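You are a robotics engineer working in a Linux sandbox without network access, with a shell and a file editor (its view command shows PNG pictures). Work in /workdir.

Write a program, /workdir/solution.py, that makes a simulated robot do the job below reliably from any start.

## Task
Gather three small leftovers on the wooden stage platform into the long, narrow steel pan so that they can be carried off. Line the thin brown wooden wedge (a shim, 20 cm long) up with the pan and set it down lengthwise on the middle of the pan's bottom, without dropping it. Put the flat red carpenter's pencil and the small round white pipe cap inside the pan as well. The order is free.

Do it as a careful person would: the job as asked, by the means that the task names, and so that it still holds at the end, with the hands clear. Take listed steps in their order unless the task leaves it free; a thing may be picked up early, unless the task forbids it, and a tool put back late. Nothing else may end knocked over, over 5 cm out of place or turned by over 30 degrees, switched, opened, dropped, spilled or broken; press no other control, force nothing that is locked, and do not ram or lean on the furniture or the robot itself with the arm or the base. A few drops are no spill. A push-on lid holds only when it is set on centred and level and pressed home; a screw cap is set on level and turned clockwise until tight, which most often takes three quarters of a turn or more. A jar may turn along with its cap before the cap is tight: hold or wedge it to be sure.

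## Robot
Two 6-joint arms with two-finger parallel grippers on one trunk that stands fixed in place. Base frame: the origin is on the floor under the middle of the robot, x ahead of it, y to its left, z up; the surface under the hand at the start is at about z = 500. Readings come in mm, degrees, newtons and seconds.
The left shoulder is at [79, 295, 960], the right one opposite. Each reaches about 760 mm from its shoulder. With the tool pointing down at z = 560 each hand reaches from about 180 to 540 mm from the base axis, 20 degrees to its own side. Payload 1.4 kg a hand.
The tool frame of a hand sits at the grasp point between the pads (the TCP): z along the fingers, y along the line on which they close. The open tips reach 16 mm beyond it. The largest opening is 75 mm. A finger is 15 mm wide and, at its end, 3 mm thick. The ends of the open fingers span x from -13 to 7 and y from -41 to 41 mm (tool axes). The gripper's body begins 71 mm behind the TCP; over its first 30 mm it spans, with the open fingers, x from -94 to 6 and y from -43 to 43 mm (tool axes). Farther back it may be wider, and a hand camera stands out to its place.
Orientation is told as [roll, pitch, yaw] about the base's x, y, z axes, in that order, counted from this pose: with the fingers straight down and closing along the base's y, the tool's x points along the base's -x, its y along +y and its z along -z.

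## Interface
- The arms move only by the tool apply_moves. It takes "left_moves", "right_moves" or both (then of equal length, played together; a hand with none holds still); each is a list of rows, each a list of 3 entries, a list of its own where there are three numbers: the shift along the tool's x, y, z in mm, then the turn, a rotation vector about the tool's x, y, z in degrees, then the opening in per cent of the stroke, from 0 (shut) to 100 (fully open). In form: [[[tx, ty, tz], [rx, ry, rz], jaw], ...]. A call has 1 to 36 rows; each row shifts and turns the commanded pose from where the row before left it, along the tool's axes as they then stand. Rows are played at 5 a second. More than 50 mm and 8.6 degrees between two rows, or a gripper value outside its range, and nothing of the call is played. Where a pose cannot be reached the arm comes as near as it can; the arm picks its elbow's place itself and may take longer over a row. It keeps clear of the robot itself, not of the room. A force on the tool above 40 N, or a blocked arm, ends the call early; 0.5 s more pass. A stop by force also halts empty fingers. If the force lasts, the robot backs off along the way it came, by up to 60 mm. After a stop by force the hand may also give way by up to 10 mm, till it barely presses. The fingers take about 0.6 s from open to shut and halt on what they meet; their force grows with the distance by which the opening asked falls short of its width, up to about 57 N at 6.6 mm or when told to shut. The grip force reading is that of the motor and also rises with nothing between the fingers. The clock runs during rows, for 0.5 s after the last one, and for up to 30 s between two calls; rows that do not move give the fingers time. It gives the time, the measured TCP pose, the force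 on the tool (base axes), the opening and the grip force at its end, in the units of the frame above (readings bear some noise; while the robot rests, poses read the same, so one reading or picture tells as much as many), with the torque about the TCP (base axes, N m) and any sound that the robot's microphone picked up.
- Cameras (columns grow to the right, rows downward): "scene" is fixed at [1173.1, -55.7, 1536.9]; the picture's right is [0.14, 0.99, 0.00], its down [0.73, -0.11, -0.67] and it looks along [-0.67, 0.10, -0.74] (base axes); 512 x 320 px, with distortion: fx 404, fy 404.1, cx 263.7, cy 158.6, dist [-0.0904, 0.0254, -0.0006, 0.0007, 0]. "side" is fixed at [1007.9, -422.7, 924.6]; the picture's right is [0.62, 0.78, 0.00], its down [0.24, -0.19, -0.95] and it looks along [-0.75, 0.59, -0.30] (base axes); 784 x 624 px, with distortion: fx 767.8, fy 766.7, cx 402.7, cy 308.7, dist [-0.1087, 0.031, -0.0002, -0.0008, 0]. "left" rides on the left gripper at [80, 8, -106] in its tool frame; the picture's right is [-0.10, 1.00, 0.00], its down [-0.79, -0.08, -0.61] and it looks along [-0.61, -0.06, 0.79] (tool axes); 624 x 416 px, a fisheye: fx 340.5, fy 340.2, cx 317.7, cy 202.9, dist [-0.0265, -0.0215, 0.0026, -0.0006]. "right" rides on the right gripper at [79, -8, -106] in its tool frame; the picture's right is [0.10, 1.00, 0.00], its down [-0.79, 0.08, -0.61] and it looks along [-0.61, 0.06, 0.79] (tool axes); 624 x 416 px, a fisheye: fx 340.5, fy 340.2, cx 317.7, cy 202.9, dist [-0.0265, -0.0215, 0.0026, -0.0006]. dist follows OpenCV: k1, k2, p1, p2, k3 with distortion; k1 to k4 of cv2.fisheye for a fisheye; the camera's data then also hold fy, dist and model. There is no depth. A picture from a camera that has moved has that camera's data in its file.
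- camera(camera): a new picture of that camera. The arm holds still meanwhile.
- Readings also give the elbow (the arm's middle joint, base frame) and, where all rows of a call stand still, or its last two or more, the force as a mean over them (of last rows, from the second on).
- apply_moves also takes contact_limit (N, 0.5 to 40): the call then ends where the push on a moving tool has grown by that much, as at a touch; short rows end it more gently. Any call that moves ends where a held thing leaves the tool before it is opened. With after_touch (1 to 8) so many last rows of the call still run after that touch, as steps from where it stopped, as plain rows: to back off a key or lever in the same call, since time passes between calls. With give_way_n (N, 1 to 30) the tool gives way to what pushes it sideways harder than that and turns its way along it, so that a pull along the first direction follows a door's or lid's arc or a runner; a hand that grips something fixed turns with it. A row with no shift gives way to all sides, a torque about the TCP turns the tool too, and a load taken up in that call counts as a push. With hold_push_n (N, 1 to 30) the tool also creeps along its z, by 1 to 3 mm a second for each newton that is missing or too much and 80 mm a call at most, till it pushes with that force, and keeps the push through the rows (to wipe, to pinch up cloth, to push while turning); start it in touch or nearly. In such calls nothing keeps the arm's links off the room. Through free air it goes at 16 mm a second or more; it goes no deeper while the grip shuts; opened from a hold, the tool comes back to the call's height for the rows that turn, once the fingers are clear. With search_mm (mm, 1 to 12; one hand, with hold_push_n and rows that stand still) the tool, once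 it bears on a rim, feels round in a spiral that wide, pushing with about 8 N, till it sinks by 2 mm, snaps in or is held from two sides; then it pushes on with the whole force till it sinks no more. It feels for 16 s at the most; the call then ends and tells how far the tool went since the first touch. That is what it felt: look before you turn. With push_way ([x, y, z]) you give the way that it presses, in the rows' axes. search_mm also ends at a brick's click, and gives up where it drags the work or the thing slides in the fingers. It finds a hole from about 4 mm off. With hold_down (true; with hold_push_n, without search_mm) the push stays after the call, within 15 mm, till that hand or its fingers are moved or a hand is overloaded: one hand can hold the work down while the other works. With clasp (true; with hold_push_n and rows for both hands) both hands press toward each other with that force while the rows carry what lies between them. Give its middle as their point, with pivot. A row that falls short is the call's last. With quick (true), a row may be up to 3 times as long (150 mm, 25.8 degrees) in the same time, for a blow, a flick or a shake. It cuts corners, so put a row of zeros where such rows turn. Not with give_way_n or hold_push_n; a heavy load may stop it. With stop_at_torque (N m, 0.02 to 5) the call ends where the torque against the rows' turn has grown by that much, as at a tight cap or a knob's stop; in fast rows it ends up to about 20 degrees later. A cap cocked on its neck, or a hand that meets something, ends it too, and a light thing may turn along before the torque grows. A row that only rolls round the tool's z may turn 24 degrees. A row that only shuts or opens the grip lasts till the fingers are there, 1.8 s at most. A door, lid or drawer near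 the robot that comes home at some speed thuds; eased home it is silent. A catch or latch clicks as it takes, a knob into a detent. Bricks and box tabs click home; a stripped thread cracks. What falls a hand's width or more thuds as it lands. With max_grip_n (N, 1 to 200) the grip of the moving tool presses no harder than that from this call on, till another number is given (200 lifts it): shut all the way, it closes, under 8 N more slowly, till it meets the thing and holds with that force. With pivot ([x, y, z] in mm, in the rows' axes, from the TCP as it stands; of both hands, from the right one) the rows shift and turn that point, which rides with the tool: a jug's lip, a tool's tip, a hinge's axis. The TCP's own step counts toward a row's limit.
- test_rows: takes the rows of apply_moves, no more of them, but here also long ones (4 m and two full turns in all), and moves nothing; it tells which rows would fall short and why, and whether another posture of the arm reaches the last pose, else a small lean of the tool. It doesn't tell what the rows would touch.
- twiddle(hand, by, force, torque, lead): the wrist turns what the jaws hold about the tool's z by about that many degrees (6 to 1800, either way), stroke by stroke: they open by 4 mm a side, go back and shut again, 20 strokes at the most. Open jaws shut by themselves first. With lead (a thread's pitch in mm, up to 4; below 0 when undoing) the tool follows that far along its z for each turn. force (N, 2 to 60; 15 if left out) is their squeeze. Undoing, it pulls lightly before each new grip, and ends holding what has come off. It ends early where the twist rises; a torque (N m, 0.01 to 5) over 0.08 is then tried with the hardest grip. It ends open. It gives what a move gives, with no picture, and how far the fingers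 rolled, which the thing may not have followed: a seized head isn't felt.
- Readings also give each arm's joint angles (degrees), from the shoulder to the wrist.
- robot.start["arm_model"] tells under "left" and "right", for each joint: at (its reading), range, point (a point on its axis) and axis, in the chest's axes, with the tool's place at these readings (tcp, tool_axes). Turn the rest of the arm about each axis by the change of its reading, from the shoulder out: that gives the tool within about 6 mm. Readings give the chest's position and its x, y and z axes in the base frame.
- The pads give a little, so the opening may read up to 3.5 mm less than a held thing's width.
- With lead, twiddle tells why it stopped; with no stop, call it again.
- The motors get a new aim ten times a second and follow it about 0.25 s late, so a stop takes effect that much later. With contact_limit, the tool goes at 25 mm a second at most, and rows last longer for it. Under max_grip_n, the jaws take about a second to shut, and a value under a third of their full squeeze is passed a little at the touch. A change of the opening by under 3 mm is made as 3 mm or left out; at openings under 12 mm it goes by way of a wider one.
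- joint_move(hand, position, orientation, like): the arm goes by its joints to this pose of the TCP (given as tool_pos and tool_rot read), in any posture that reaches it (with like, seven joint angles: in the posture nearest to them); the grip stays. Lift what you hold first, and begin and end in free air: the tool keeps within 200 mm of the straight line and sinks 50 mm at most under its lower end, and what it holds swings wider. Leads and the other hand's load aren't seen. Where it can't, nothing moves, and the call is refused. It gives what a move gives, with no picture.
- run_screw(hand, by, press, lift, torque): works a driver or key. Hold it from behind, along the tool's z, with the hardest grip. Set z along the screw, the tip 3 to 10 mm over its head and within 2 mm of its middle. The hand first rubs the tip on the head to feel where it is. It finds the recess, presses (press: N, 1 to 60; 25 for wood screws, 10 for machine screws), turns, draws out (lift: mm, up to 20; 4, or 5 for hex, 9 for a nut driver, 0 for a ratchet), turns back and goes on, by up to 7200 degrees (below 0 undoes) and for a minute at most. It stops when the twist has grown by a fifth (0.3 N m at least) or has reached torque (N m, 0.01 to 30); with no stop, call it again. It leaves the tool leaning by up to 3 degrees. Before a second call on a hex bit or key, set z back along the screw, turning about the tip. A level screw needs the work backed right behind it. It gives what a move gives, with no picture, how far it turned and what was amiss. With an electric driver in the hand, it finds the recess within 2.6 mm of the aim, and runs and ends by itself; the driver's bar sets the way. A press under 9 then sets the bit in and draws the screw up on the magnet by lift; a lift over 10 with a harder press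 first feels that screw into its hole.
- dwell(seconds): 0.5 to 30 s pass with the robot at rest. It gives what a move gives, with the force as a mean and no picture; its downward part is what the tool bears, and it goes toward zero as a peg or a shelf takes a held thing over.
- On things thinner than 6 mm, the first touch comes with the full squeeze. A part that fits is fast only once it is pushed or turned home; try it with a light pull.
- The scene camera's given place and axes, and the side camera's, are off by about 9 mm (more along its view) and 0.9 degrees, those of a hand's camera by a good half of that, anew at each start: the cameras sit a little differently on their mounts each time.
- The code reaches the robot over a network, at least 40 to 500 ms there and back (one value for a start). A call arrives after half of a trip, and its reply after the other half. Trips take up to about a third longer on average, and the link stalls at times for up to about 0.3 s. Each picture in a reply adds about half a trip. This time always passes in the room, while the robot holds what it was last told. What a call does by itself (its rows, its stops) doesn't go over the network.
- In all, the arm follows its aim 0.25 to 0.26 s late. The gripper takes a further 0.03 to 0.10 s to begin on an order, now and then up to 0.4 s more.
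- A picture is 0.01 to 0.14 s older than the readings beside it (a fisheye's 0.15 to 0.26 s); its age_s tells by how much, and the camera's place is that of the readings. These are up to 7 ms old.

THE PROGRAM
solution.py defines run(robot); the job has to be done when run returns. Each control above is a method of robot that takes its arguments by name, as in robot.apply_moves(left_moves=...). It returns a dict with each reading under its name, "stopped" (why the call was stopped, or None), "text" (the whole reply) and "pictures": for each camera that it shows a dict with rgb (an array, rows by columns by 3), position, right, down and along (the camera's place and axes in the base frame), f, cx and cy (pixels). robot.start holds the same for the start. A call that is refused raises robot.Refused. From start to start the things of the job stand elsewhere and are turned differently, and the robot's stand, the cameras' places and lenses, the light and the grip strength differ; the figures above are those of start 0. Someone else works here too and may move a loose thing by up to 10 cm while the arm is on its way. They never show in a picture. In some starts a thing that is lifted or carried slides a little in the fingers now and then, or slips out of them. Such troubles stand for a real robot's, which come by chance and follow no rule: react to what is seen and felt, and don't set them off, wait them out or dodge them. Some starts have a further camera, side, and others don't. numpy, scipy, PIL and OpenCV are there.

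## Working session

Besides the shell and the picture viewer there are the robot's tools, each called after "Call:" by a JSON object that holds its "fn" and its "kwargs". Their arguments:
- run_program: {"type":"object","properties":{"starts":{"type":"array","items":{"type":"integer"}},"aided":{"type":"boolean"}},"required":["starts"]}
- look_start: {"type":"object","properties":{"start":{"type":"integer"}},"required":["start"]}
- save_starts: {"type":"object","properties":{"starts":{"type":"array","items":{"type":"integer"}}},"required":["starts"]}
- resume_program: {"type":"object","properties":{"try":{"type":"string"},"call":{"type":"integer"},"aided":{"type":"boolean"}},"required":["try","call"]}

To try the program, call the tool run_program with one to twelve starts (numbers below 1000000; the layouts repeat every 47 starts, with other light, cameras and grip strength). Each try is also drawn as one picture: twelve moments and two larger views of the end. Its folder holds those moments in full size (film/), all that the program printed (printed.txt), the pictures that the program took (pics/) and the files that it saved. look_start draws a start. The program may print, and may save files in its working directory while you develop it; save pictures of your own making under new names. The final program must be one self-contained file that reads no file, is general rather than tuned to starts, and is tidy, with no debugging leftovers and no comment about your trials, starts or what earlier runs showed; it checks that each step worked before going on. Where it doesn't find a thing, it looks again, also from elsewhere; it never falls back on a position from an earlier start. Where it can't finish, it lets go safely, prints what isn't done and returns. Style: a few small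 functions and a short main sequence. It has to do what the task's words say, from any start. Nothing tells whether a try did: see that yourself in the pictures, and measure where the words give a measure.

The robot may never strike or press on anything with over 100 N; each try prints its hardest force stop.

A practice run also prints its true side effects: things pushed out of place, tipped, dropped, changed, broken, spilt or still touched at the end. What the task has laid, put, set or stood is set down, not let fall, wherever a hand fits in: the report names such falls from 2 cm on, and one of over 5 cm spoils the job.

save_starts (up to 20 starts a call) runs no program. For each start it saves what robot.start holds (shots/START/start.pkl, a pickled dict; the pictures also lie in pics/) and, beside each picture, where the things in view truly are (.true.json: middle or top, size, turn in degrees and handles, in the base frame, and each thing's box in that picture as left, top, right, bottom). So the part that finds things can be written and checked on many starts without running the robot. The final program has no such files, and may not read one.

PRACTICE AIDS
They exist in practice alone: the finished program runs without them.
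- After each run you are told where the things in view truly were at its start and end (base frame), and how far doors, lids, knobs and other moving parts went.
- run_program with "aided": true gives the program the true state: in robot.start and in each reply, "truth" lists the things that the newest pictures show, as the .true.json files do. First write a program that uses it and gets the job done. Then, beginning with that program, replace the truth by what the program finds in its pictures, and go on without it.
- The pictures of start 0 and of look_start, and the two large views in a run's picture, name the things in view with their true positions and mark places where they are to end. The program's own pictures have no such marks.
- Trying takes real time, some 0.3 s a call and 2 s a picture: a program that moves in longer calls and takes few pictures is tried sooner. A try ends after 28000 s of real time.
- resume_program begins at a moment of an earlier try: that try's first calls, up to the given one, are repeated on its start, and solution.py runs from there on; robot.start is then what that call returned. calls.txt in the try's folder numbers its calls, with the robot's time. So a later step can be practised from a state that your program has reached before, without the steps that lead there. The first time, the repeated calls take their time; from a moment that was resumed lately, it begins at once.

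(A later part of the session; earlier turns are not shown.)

```bash
cd /workdir; cut -c1-170 runs/007_start0/out.txt | sed 's/ st \[.*//' | sed -n '13,165p' | grep -v 'find \(cap\|pencil\).* sc 0.2' | cut -c1-150
```

```text
PLAN shim left tool [190.3 248.1  16.3   0.  -25.    5. ] grip [-3.4  0.  16.3] via None
    [5] to [ -43.4 -183.4  349.7    0.     0.     0. ] miss [-0.2  5.  -4.3  0.6  0.1 -0.2] lag [-4.   1.8 -1.7] F [-1.6, 1.6, -0.7]
    [6] to [ 99.2 240.1 126.3   0.  -25.    5. ] miss [-1.8  6.6 -3.6 -0.5  0.6 -0.5] lag [0.8 2.5 0.9] F [-1.5, 2.2, 3.3]
[7] look left at [ 95.6 245.9 121.6   0.1 -24.6   4.4]
  [7] find shim [201.6 247.9   0. ] y5 sc 0.54 sh 0.90 err [ 7.9 -2. ] -0.6 tz 4
    [8] to [198.2 247.6  56.3   0.  -25.    5.4] miss [ 1.3  1.5  5.5  0.2 -0.2 -0.2] lag [0.9 0.2 5.2] F [-5.4, 3.1, 3.2]
[9] look left at [197.3 248.8  63.1   0.1 -24.9   5.3]
  [9] follow shim d [0. 3.] 0.3 sh 0.96 err [8. 1.] -0.3
    [10] to [198.  250.5  44.3   0.  -25.    5.7] miss [ 1.8 -2.   0.9 -0.1 -0.3 -0.1] lag [ 2.6 -2.1  6. ] F [-5.3, 3.1, 3.3]
    [11] to [198.  250.5  44.3   0.  -25.    5.7] miss [ 1.  -0.4 -0.3 -0.1 -0.3 -0. ] lag [ 3.6 -2.5  5.6] F [0.9, -1.3, 0.5]
    [12] to [198.  250.5  26.3   0.  -25.    5.7] miss [-2.1  0.9 -0.7 -0.   0.2 -0.1] lag [ 1.6 -1.9  4.9] F [-5.7, 3.2, 4.2]
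    [13] to [198.  250.5  10.3   0.  -25.    5.7] miss [-0.   0.3  9.2  0.8  1.1 -0.5] lag [ 1.7 -1.9 14. ] F [-6.9, 3.9, 8.8]
  [14] jaw 0 -> 32.9 21.8N at [204.3 246.6  19.1  -0.7 -25.4   5.9] F [0.8, -1.5, 4.1]
    [15] to [204.3 246.6 126.   -0.7 -25.4   5.9] miss [-0.6  0.2 -6.9  0.2  0.4 -0.2] lag [-0.1  2.2 -6.9] F [4.5, -3.1, -3.5]
    [16] to [141.2 328.4 130.    0.    0.   60. ] miss [-3.8  1.1 -4.5  1.1 -0.6 -0.4] lag [-4.9  1.1 -6.3] F [4.3, -1.9, -2.5]
[17] look left at [139.3 328.1 126.1   0.6  -0.6  59.4]
  [17] find pan [180.6 402.3   0. ] y0 sc 0.34 sh 0.67 err [-2.1 -2.3] 0.1 tz 39
    [18] to [183.1 402.3 115.3  -0.  -25.    0.1] miss [-4.7  0.6 -6.   0.5  0.8 -0.5] lag [-5.4  0.6 -6.9] F [3.2, -2.0, -3.6]
[19] look left at [176.1 402.8 110.    0.3 -24.1  -0.2]
  [19] follow pan d [-0.   0.8] -0.8 sh 0.71 err [-2.1 -3.1] -0.7
    [20] to [183.1 403.1 100.3   0.  -25.   -0.7] miss [ 7.3 -2.8 13.1 -0.5 -1.4 -0.1] lag [ 1.7 -2.4  5.9] F [-5.6, 2.3, 3.8]
    [21] to [183.1 403.1 100.3   0.  -25.   -0.7] miss [-1.6  0.7 -2.2  0.   0.2 -0.2] lag [ 0.2 -2.   3.6] F [-3.1, 1.5, 2.8]
    [22] to [183.1 403.1 100.3   0.  -25.   -0.7] miss [ 0.9  0.7 -1.2 -0.   0.  -0. ] lag [ 1.  -1.2  2.4] F [-2.0, -0.2, 2.3]
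    [23] to [183.1 403.1  48.3   0.  -25.   -0.7] miss [-1.2  0.7  1.   0.1  0.5  0. ] lag [ 0.2 -1.7  3.4] F [-2.8, 0.5, 2.7]
    [24] to [183.1 403.1  30.3   0.  -25.   -0.7] miss [ 1.5  0.8  1.1 -0.  -0.1  0.1] lag [ 1.7 -1.4  4.4] F [-2.9, -0.3, 3.9]
    [25] to [183.1 403.1  14.3   0.  -25.   -0.7] miss [ 6.3 -1.2  8.  -0.1 -0.6  0.2] lag [ 8.  -3.1 12.5] F [-3.6, 0.5, 8.0]
  [26] jaw 44.0 -> 44.0 0.0N at [189.6 400.7  23.   -0.2 -25.6  -0.7] F [-0.6, 0.0, 2.3]
    [27] to [189.6 400.7 126.   -0.2 -25.6  -0.7] miss [-1.  -2.5 -6.   0.1  0.6 -0.4] lag [-1.2 -0.  -5.8] F [1.7, -0.4, -2.9]
    [28] to [-10. 400. 340.   0.   0.   0.] miss [ 0.8 -3.9 -0.1  0.5  0.1  0.4] lag [0.8 1.6 0.2] F [2.6, -1.6, -2.7]
[29] look left at [ -6.4 396.9 339.1   0.7  -0.2   0.6]
    [30] to [-10. 130. 340.   0.   0.   0.] miss [-2.8 -6.1 -2.  -0.7 -0.1 -0.1] lag [ 1.  -2.5  2.2] F [-3.1, -4.0, 0.5]
[31] look right at [-12.3 123.2 338.3  -0.6   0.1   0.1]
  [29] find pan [180.3 398.7   0. ] y0 sc 0.49 sh 0.61 err [-1.8  2.3] 0.1 tz 39
  [31] find pan [178.6 397.3   0. ] y1 sc 0.43 sh 0.60 err [-0.1  3.7] 0.9 tz 39
  [29] find shim [183.1 400.7   0. ] y179 sc 0.85 sh 1.00 err [ 3.6 -0.2] -0.4 tz 8
  [31] find shim [182.5 402.    0. ] y1 sc 0.39 sh 0.73 err [2.9 1.1] 2.0 tz 8
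  [29] find cap [209.2 149.6   0. ] y0 sc 0.50 sh 0.67 err [0.4 0.4] 0.0 tz 18
  [31] find cap [209.1 150.5   0. ] y0 sc 0.72 sh 0.74 err [ 0.3 -0.5] 0.0 tz 18
  [29] find pencil [ 66.8 119.    0. ] y60 sc 0.69 sh 1.00 err [-9.5  0.4] 0.8 tz 4
  [31] find pencil [ 66.3 119.2   0. ] y59 sc 0.67 sh 1.00 err [-9.5 -0.1] 0.1 tz 4
PLAN cap right tool [206.4 150.5  29.5   0.  -20.    0. ] grip [-2.7  0.  29.5] via [ 60. 240.   0.]
    [32] to [-46.  621.1 352.4   0.    0.    0. ] miss [ 3.7  1.3  3.   1.2 -0.5  0.1] lag [-0.9 -0.5 -1. ] F [-1.1, -0.8, -0.9]
    [33] to [123.7 150.5 139.5   0.  -20.    0. ] miss [-0.4  0.3  4.9  0.4 -0.1 -0.2] lag [-1.6 -1.1  4. ] F [-3.9, -2.9, 3.1]
[34] look right at [126.7 152.  146.8   0.3 -19.5   0.5]
  [34] find cap [209.7 149.9   0. ] y-0 sc 0.75 sh 0.71 err [-0.2  0.1] 0.0 tz 18
    [35] to [207.  149.9  69.5   0.  -20.    0. ] miss [ 1.8  1.3  8.6  0.2 -0.1 -0.2] lag [-0.4  0.9  6.4] F [-4.9, -2.8, 3.3]
[36] look right at [210.2 151.9  79.8   0.  -19.7  -0.2]
  [36] follow cap d [0.3 0.2] 0.0 sh 0.74 err [-0.6 -0. ] 0.0
    [37] to [207.3 150.1  57.5   0.  -20.    0. ] miss [ 0.8 -0.5 -1.3 -0.1  0.2 -0.1] lag [-0.6  0.2  5.1] F [-4.6, -1.8, 3.6]
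    [38] to [207.3 150.1  29.5   0.  -20.    0. ] miss [ 2.4  1.9 -0.5  0.2 -0.5  0.1] lag [0.3 1.9 4.7] F [-6.3, -3.6, 4.8]
    [39] to [207.3 150.1  29.5   0.  -20.    0. ] miss [ 2.8  1.1 -0.5  0.1 -0.5  0.1] lag [3.1 3.  4.3] F [0.1, -0.2, 0.3]
    [40] to [207.3 150.1  29.5   0.  -20.    0. ] miss [-3.9 -2.2 -4.  -0.3  0.6  0.3] lag [-0.7  0.7  0.2] F [-0.4, -0.2, 0.9]
    [41] to [207.3 150.1  29.5   0.  -20.    0. ] miss [-0.   0.1 -0.2 -0.1  0.3 -0. ] lag [-0.6  0.9 -0.1] F [1.1, 1.4, -1.5]
  [42] jaw 0 -> 50.8 22.7N at [206.6 149.9  29.1  -0.1 -19.5  -0.1] F [-1.1, -1.2, 0.8]
    [43] to [206.6 149.9 126.   -0.1 -19.5  -0.1] miss [-7.7 -3.2 -7.6 -0.4  0.6  0.2] lag [-2.9 -2.3 -7.4] F [4.6, 3.1, -4.2]
    [44] to [ 56.5 240.   69.5   0.  -20.    0. ] miss [ 2.  -3.6 -1.3 -0.9  0.2  0.5] lag [-2.3 -0.5  3.1] F [-1.7, -3.9, 3.2]
    [45] to [ 56.5 240.   57.5   0.  -20.    0. ] miss [ 4.6  2.2  0.3  0.3 -0.6 -0.3] lag [1.7 1.4 3.5] F [-1.7, -1.5, 3.8]
    [46] to [ 56.5 240.   57.5   0.  -20.    0. ] miss [ 1.2 -0.1 -1.1  0.  -0.2 -0.1] lag [2.9 1.3 2.5] F [0.1, -0.5, 1.3]
    [47] to [ 56.5 240.   39.5   0.  -20.    0. ] miss [-2.6 -3.8  1.1 -0.6  0.2  0.2] lag [-0.3 -2.9  3.4] F [-2.0, -2.5, 2.9]
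    [48] to [ 56.5 240.   23.5   0.  -20.    0. ] miss [ 6.2  7.3  7.2  0.4 -0.4 -0.1] lag [ 5.1  3.9 10.7] F [-1.7, -1.2, 6.0]
  [49] jaw 66.0 -> 65.7 0.1N at [ 64.7 249.   30.8   1.  -20.8  -0.4] F [0.1, 0.0, 4.6]
    [50] to [ 64.7 249.  126.    1.  -20.8  -0.4] miss [-4.7 -4.7 -5.5 -0.5  0.2  0.2] lag [-0.7 -2.2 -5. ] F [2.9, 2.5, -2.8]
    [51] to [-10. 400. 340.   0.   0.   0.] miss [-5.8 -0.4 -1.3 -0.2  0.2 -0.1] lag [-1.   1.4  1. ] F [-3.5, 2.5, 0.5]
[52] look left at [-14.8 398.9 338.2  -0.5   0.2  -0.1]
    [53] to [-10. 130. 340.   0.   0.   0.] miss [-7.2 -2.3 -6.9  0.1 -0.3 -0.4] lag [ 3.1  0.1 -2.4] F [2.4, 3.0, -1.3]
[54] look right at [-16.  128.1 334.    0.2  -0.6  -0.5]
  [52] find pan [180.7 397.8   0. ] y0 sc 0.51 sh 0.55 err [-2.2  3.2] 0.3 tz 39
  [54] find pan [134.7 398.8   0. ] y0 sc 0.38 sh 0.55 err [43.8  2.2] 0.4 tz 39
  [52] find cap [ 68.7 234.2   0. ] y-0 sc 0.80 sh 1.00 err [-1.  1.] 0.0 tz 18
  [54] find cap [ 68.3 235.5   0. ] y0 sc 0.80 sh 0.94 err [-0.9 -0.3] 0.0 tz 18
  [52] find pencil [ 67.1 118.1   0. ] y60 sc 0.59 sh 0.91 err [-9.   1.1] 1.0 tz 4
  [54] find pencil [ 66.5 118.7   0. ] y59 sc 0.65 sh 1.00 err [-9.2  0.3] 0.2 tz 4
PLAN cap left tool [ 61.2 235.5  29.5   0.  -15.    0.1] grip [-7.1  0.  29.5] via None
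    [55] to [ -33.8 -180.7  346.5    0.     0.     0. ] miss [ 0.3 12.5 -6.1  1.7 -0.5 -0. ] lag [ 0.5  0.1 -1.3] F [-4.3, 3.0, -0.2]
    [56] to [-12.2 235.4 139.5   0.  -15.    0.1] miss [-4.1 53.2 61.1 -0.5  5.5 -0.5] lag [ 1.4 48.4 64.1] F [-2.2, 2.4, 2.1]
[57] look left at [-16.4 290.9 200.4   0.   -9.3  -0.5]
  [57] find cap [ 68.2 234.3   0. ] y0 sc 0.80 sh 1.00 err [-0.6  0.8] 0.0 tz 18
    [58] to [ 61.2 234.3  69.5   0.  -15.    0.1] miss [-3.1 48.  55.9 -0.   4.3  0.1] lag [-2.5 46.2 56.6] F [-2.7, 0.9, 3.2]
[59] look left at [ 56.2 281.9 126.7   0.1 -10.6  -0.1]
  [59] follow cap d [-0.   0.3] 0.2 sh 0.94 err [-0.6  0.5] 0.0
    [60] to [ 61.1 234.6  57.5   0.  -15.    0.1] miss [-2.  -0.5  0.1 -0.6  0.5 -0.5] lag [-9.7 44.6 56.7] F [-3.0, 5.9, 5.0]
    [61] to [ 61.1 234.6  29.5   0.  -15.    0.1] miss [ 0.3  1.6 -1.4  0.1  0.1  0.2] lag [-12.   45.5  55. ] F [-1.2, 1.8, 2.8]
  [62] jaw 0 -> 50.8 21.5N at [ 62.5 234.5  27.5   0.1 -15.4   0.4] F [0.6, 0.1, 2.2]
    [63] to [ 62.5 234.5 126.    0.1 -15.4   0.4] miss [-5.4 45.6 46.5  0.5  4.9  0.2] lag [-4.2 47.5 46.8] F [1.2, -1.0, -3.6]
    [64] to [141.  327.7 130.    0.    0.   60. ] miss [ 2.  45.4 49.8  3.2  1.3 -0.4] lag [ 1.2 45.9 48.6] F [-2.6, 0.5, 2.4]
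[65] look left at [145.8 372.8 183.7   2.6   1.3  59.7]
  [65] find pan [177.9 406.6   0. ] y0 sc 0.34 sh 0.80 err [ 0.6 -5.6] 0.2 tz 39
    [66] to [ 92.5 400.7 133.5   0.  -15.   75.2] miss [-2.5 46.1 46.4  5.2  1.7 -1.7] lag [-1.2 44.7 46.2] F [0.8, -1.1, -2.8]
[67] look left at [ 89.5 445.7 179.7   5.2 -13.1  73.4]
  [67] follow pan d [-0.  -1.6] 0.3 sh 1.00 err [ 0.6 -4. ] 0.6
    [68] to [ 92.5 398.7 118.5   0.  -15.   75.6] miss [ 1.4  3.1  6.6 -0.6  0.2  0.3] lag [-4.8 46.5 53. ] F [-2.3, 2.5, 2.8]
    [69] to [ 92.5 398.7 118.5   0.  -15.   75.6] miss [ 1.3 -0.5  0.  -0.3  0.3  0. ] lag [-4.  45.7 53.2] F [-2.4, 1.3, 2.5]
    [70] to [ 92.5 398.7  66.5   0.  -15.   75.6] miss [-1.8  2.5  0.2  0.2 -0.4  0.1] lag [-9.9 46.5 53.2] F [-1.1, 0.8, 2.4]
    [71] to [ 92.5 398.7  66.5   0.  -15.   75.6] miss [ 3.7  0.2 -0.3 -0.3 -0.2  0.2] lag [-6.2 46.6 52.8] F [-1.1, 1.0, 3.0]
    [72] to [ 92.5 398.7  66.5   0.  -15.   75.6] miss [ 1.8 -0.4 -0.8 -0.3 -0.2  0.1] lag [-4.3 46.2 52.3] F [0.9, 0.7, 0.9]
    [73] to [ 92.5 398.7  48.5   0.  -15.   75.6] miss [-2.1  0.7  1.1  0.5 -0.  -0. ] lag [-7.6 46.5 53.5] F [-1.7, 0.2, 1.9]
    [74] to [ 92.5 398.7  32.5   0.  -15.   75.6] miss [ 0.4 -0.6  2.8 -0.  -0.1  0. ] lag [-8.5 45.6 56. ] F [-0.8, 0.5, 4.0]
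    [75] to [ 92.5 398.7  29.2   0.  -15.   75.6] miss [ 1.9 -0.1  6.1  0.1  0.   0.1] lag [-7.  45.3 62.2] F [-4.4, 2.1, 10.2]
  [76] jaw 66.0 -> 65.7 0.1N at [ 95.1 398.   36.1   0.1 -15.1  75.5] F [0.7, -0.1, 0.2]
    [77] to [ 95.1 398.  126.    0.1 -15.1  75.5] miss [-1.1 43.2 45.4  4.3  0.9 -1. ] lag [-0.7 44.9 46.1] F [3.4, -2.0, -3.2]
    [78] to [-10. 400. 340.   0.   0.   0.] miss [14.  46.8 51.1  0.6  5.5  0.6] lag [14.3 49.5 52.5] F [-0.3, 0.4, -2.0]
[79] look left at [  5.6 447.3 391.2   0.6   5.3   1.1]
    [80] to [-10. 130. 340.   0.   0.   0.] miss [ -4.1 -11.4  -6.   -1.4   0.4   0.4] lag [-3.9  0.8 -1. ] F [-2.5, -2.5, -0.3]
[81] look right at [-12.9 119.1 334.5  -1.1   0.2   0.1]
  [79] find pan [132.2 401.1   0. ] y-0 sc 0.35 sh 0.60 err [45.3 -0.1] -0.2 tz 39
  [81] find pan [179.  399.5   0. ] y-0 sc 0.42 sh 0.65 err [-1.5  1.5] -0.1 tz 39
  [79] find pencil [ 66.7 120.2   0. ] y60 sc 0.67 sh 1.00 err [-10.5  -0.3] 0.7 tz 4
  [81] find pencil [ 66.6 119.1   0. ] y59 sc 0.66 sh 1.00 err [-9.5  0.2] 0.2 tz 4
PLAN pencil left tool [  78.5  140.4   16.3    0.   -25.  -120.3] grip [-23.4   0.   16.3] via None
    [82] to [ -33.8 -180.6  346.4    0.     0.     0. ] miss [-0.9 12.4 -4.2  0.9 -0.8 -0. ] lag [-2.1  1.3 -0.5] F [-1.7, 1.8, -1.0]
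    [83] to [ 124.6  219.4  126.3    0.   -25.  -120.3] miss [-4.8 51.7 48.8 -4.3 -2.1  2.5] lag [ 2.9 47.5 52.6] F [-4.3, 2.1, 1.4]
[84] look left at [ 117.7  278.4  171.9   -5.4  -26.8 -117.2]
  [84] find pencil [ 66.9 124.3   0. ] y60 sc 0.65 sh 0.96 err [-14.2  -2.3] 0.5 tz 4
    [85] to [  78.7  144.5   56.3    0.   -25.  -120.5] miss [-3.5 45.5 55.4 -4.2 -2.2  1.6] lag [-2.8 43.4 57. ] F [-2.7, 3.3, 3.3]
[86] look left at [  73.4  192.7  110.6   -4.7  -27.2 -118.7]
  [86] follow pencil d [ 0.  -0.5] 0.1 sh 0.89 err [-14.2  -2.8] 0.6
    [87] to [  78.3  144.7   44.3    0.   -25.  -120.4] miss [ 3.6  0.2  0.1  0.3 -0.7 -0.1] lag [-5.8 42.9 57.3] F [2.0, -0.1, 0.0]
    [88] to [  78.3  144.7   44.3    0.   -25.  -120.4] miss [-0.5  0.1 -1.4 -0.   0.2 -0. ] lag [-6.3 43.  56.2] F [-0.9, 0.1, 0.5]
    [89] to [  78.3  144.7   26.3    0.   -25.  -120.4] miss [-1.2 -0.4  1.9  0.1  0.2 -0.2] lag [-9.  42.4 58. ] F [-4.4, 4.4, 3.2]
    [90] to [  78.3  144.7   10.3    0.   -25.  -120.4] miss [ 0.8 -0.1  9.8 -1.6  0.6  0.9] lag [-10.   42.3  67.7] F [-6.2, 6.8, 10.6]
  [91] jaw 0 -> 13.0 25.0N at [  85.6  137.5   20.6    0.6  -25.1 -120.3] F [-3.4, 5.0, 8.1]
    [92] to [  85.6  137.5  126.     0.6  -25.1 -120.3] miss [-4.1 48.1 44.1 -5.  -1.9  2.5] lag [-0.5 48.8 43.6] F [1.8, -2.7, -1.7]
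    [93] to [138.8 329.6 130.    0.    0.   60. ] miss [-3.5 42.8 44.1  4.3  2.4 -0.5] lag [-2.5 45.6 41.7] F [5.4, -2.3, -3.9]
[94] look left at [140.3 370.  177.5   3.3   2.2  59.1]
  [94] find pan [177.5 412.4   0. ] y-0 sc 0.32 sh 0.99 err [ -0.  -11.4] -0.0 tz 39
set_down: the pan is not where it was
    [95] to [140.3 370.  177.5   3.3   2.2  59.1] miss [ 0.6 44.8 37.5  4.4  2.4  0.6] lag [ 1.4 44.9 37.9] F [1.6, -0.7, -1.1]
    [96] to [138.8 329.6 130.    0.    0.   60. ] miss [ 2.9 47.9 51.2  3.4  2.4 -0.1] lag [ 5.  46.2 52.3] F [2.8, -1.6, -0.8]
[97] look left at [142.1 377.3 181.7   3.3   2.6  60.1]
  [97] find pan [177.4 410.9   0. ] y-0 sc 0.32 sh 0.85 err [ 0.1 -9.9] -0.2 tz 39
set_down: the pan is not where it was
    [98] to [142.1 377.3 181.7   3.3   2.6  60.1] miss [ 0.8 46.  39.1  4.7  2.4  0.3] lag [ 1.6 46.  39.5] F [-0.4, -1.4, -1.7]
    [99] to [  77.4  142.3   56.3    0.   -25.  -120.5] miss [-7.7 49.5 54.1 -4.6 -2.3  2.1] lag [-2.9 45.4 59. ] F [-3.0, 2.6, 2.5]
    [100] to [  77.4  142.3   44.3    0.   -25.  -120.5] miss [ 2.   0.4 -0.3  0.  -1.2 -0.8] lag [-5.9 45.  58.9] F [-4.6, 4.8, 3.7]
    [101] to [  77.4  142.3   44.3    0.   -25.  -120.5] miss [ 0.7 -1.6  0.   0.1  0.3  0.4] lag [-5.2 43.4 59.2] F [1.1, -0.4, 0.8]
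    [102] to [  77.4  142.3   26.3    0.   -25.  -120.5] miss [-1.4  0.4 -0.4 -0.1  0.3  0. ] lag [-8.2 43.3 58.7] F [-4.2, 4.2, 6.1]
    [103] to [  77.4  142.3   10.3    0.   -25.  -120.5] miss [ 1.9 -2.  15.2 -1.4  0.4  0.7] lag [-7.8 41.1 73.8] F [-4.7, 5.8, 11.6]
set_down: the hand is held up
  [104] jaw 24.0 -> 23.9 0.1N at [  74.9  143.7   26.7   -3.   -24.5 -119. ] F [2.2, -2.3, -0.7]
    [105] to [  74.9  143.7  126.    -3.   -24.5 -119. ] miss [-2.4 46.8 46.3 -4.7 -1.8  1.9] lag [ 0.3 48.3 46.4] F [0.3, -1.4, -0.4]
    [106] to [-10. 400. 340.   0.   0.   0.] miss [14.9 41.3 55.  -0.1  4.7 -0.7] lag [16.6 44.6 53.5] F [-0.4, 0.1, -1.0]
[107] look left at [  5.9 438.9 395.7  -0.4   4.6  -0.9]
    [108] to [-10. 130. 340.   0.   0.   0.] miss [ -0.7 -12.1  -1.5  -0.9   0.3   0.1] lag [ 0.7 -0.9  3.3] F [-3.4, -2.9, 0.4]
[109] look right at [-10.8 117.6 338.4  -0.8   0.3   0. ]
  [107] find pan [176.3 403.5   0. ] y-0 sc 0.36 sh 0.66 err [ 1.2 -2.5] -0.1 tz 39
  [109] find pan [179.2 399.7   0. ] y0 sc 0.42 sh 0.64 err [-1.7  1.3] 0.0 tz 39
  [107] find pencil [ 52.4 133.5   0. ] y66 sc 0.67 sh 1.00 err [-11.2  -0.7] 0.1 tz 4
  [109] find pencil [ 52.4 131.7   0. ] y66 sc 0.67 sh 1.00 err [-9.5  0. ] -0.3 tz 4
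PLAN pencil left tool [  53.5  134.2   16.5    0.   -20.  -114.3] grip [-2.7  0.  16.5] via None
    [110] to [ -33.8 -180.7  346.4    0.     0.     0. ] miss [ 0.2 13.1 -3.2  0.9 -0.8 -0.2] lag [-1.4  1.9  0.3] F [-1.6, 1.7, -0.6]
    [111] to [  87.6  209.5  126.5    0.   -20.  -114.3] miss [-0.2 53.8 51.9 -4.5 -1.8  2. ] lag [ 3.8 46.8 56.5] F [-2.7, 3.4, 1.9]
[112] look left at [  85.6  271.2  174.8   -5.5  -21.3 -111.7]
  [112] find pencil [ 52.5 139.    0. ] y66 sc 0.60 sh 0.96 err [-16.3  -2.8] -0.3 tz 4
```

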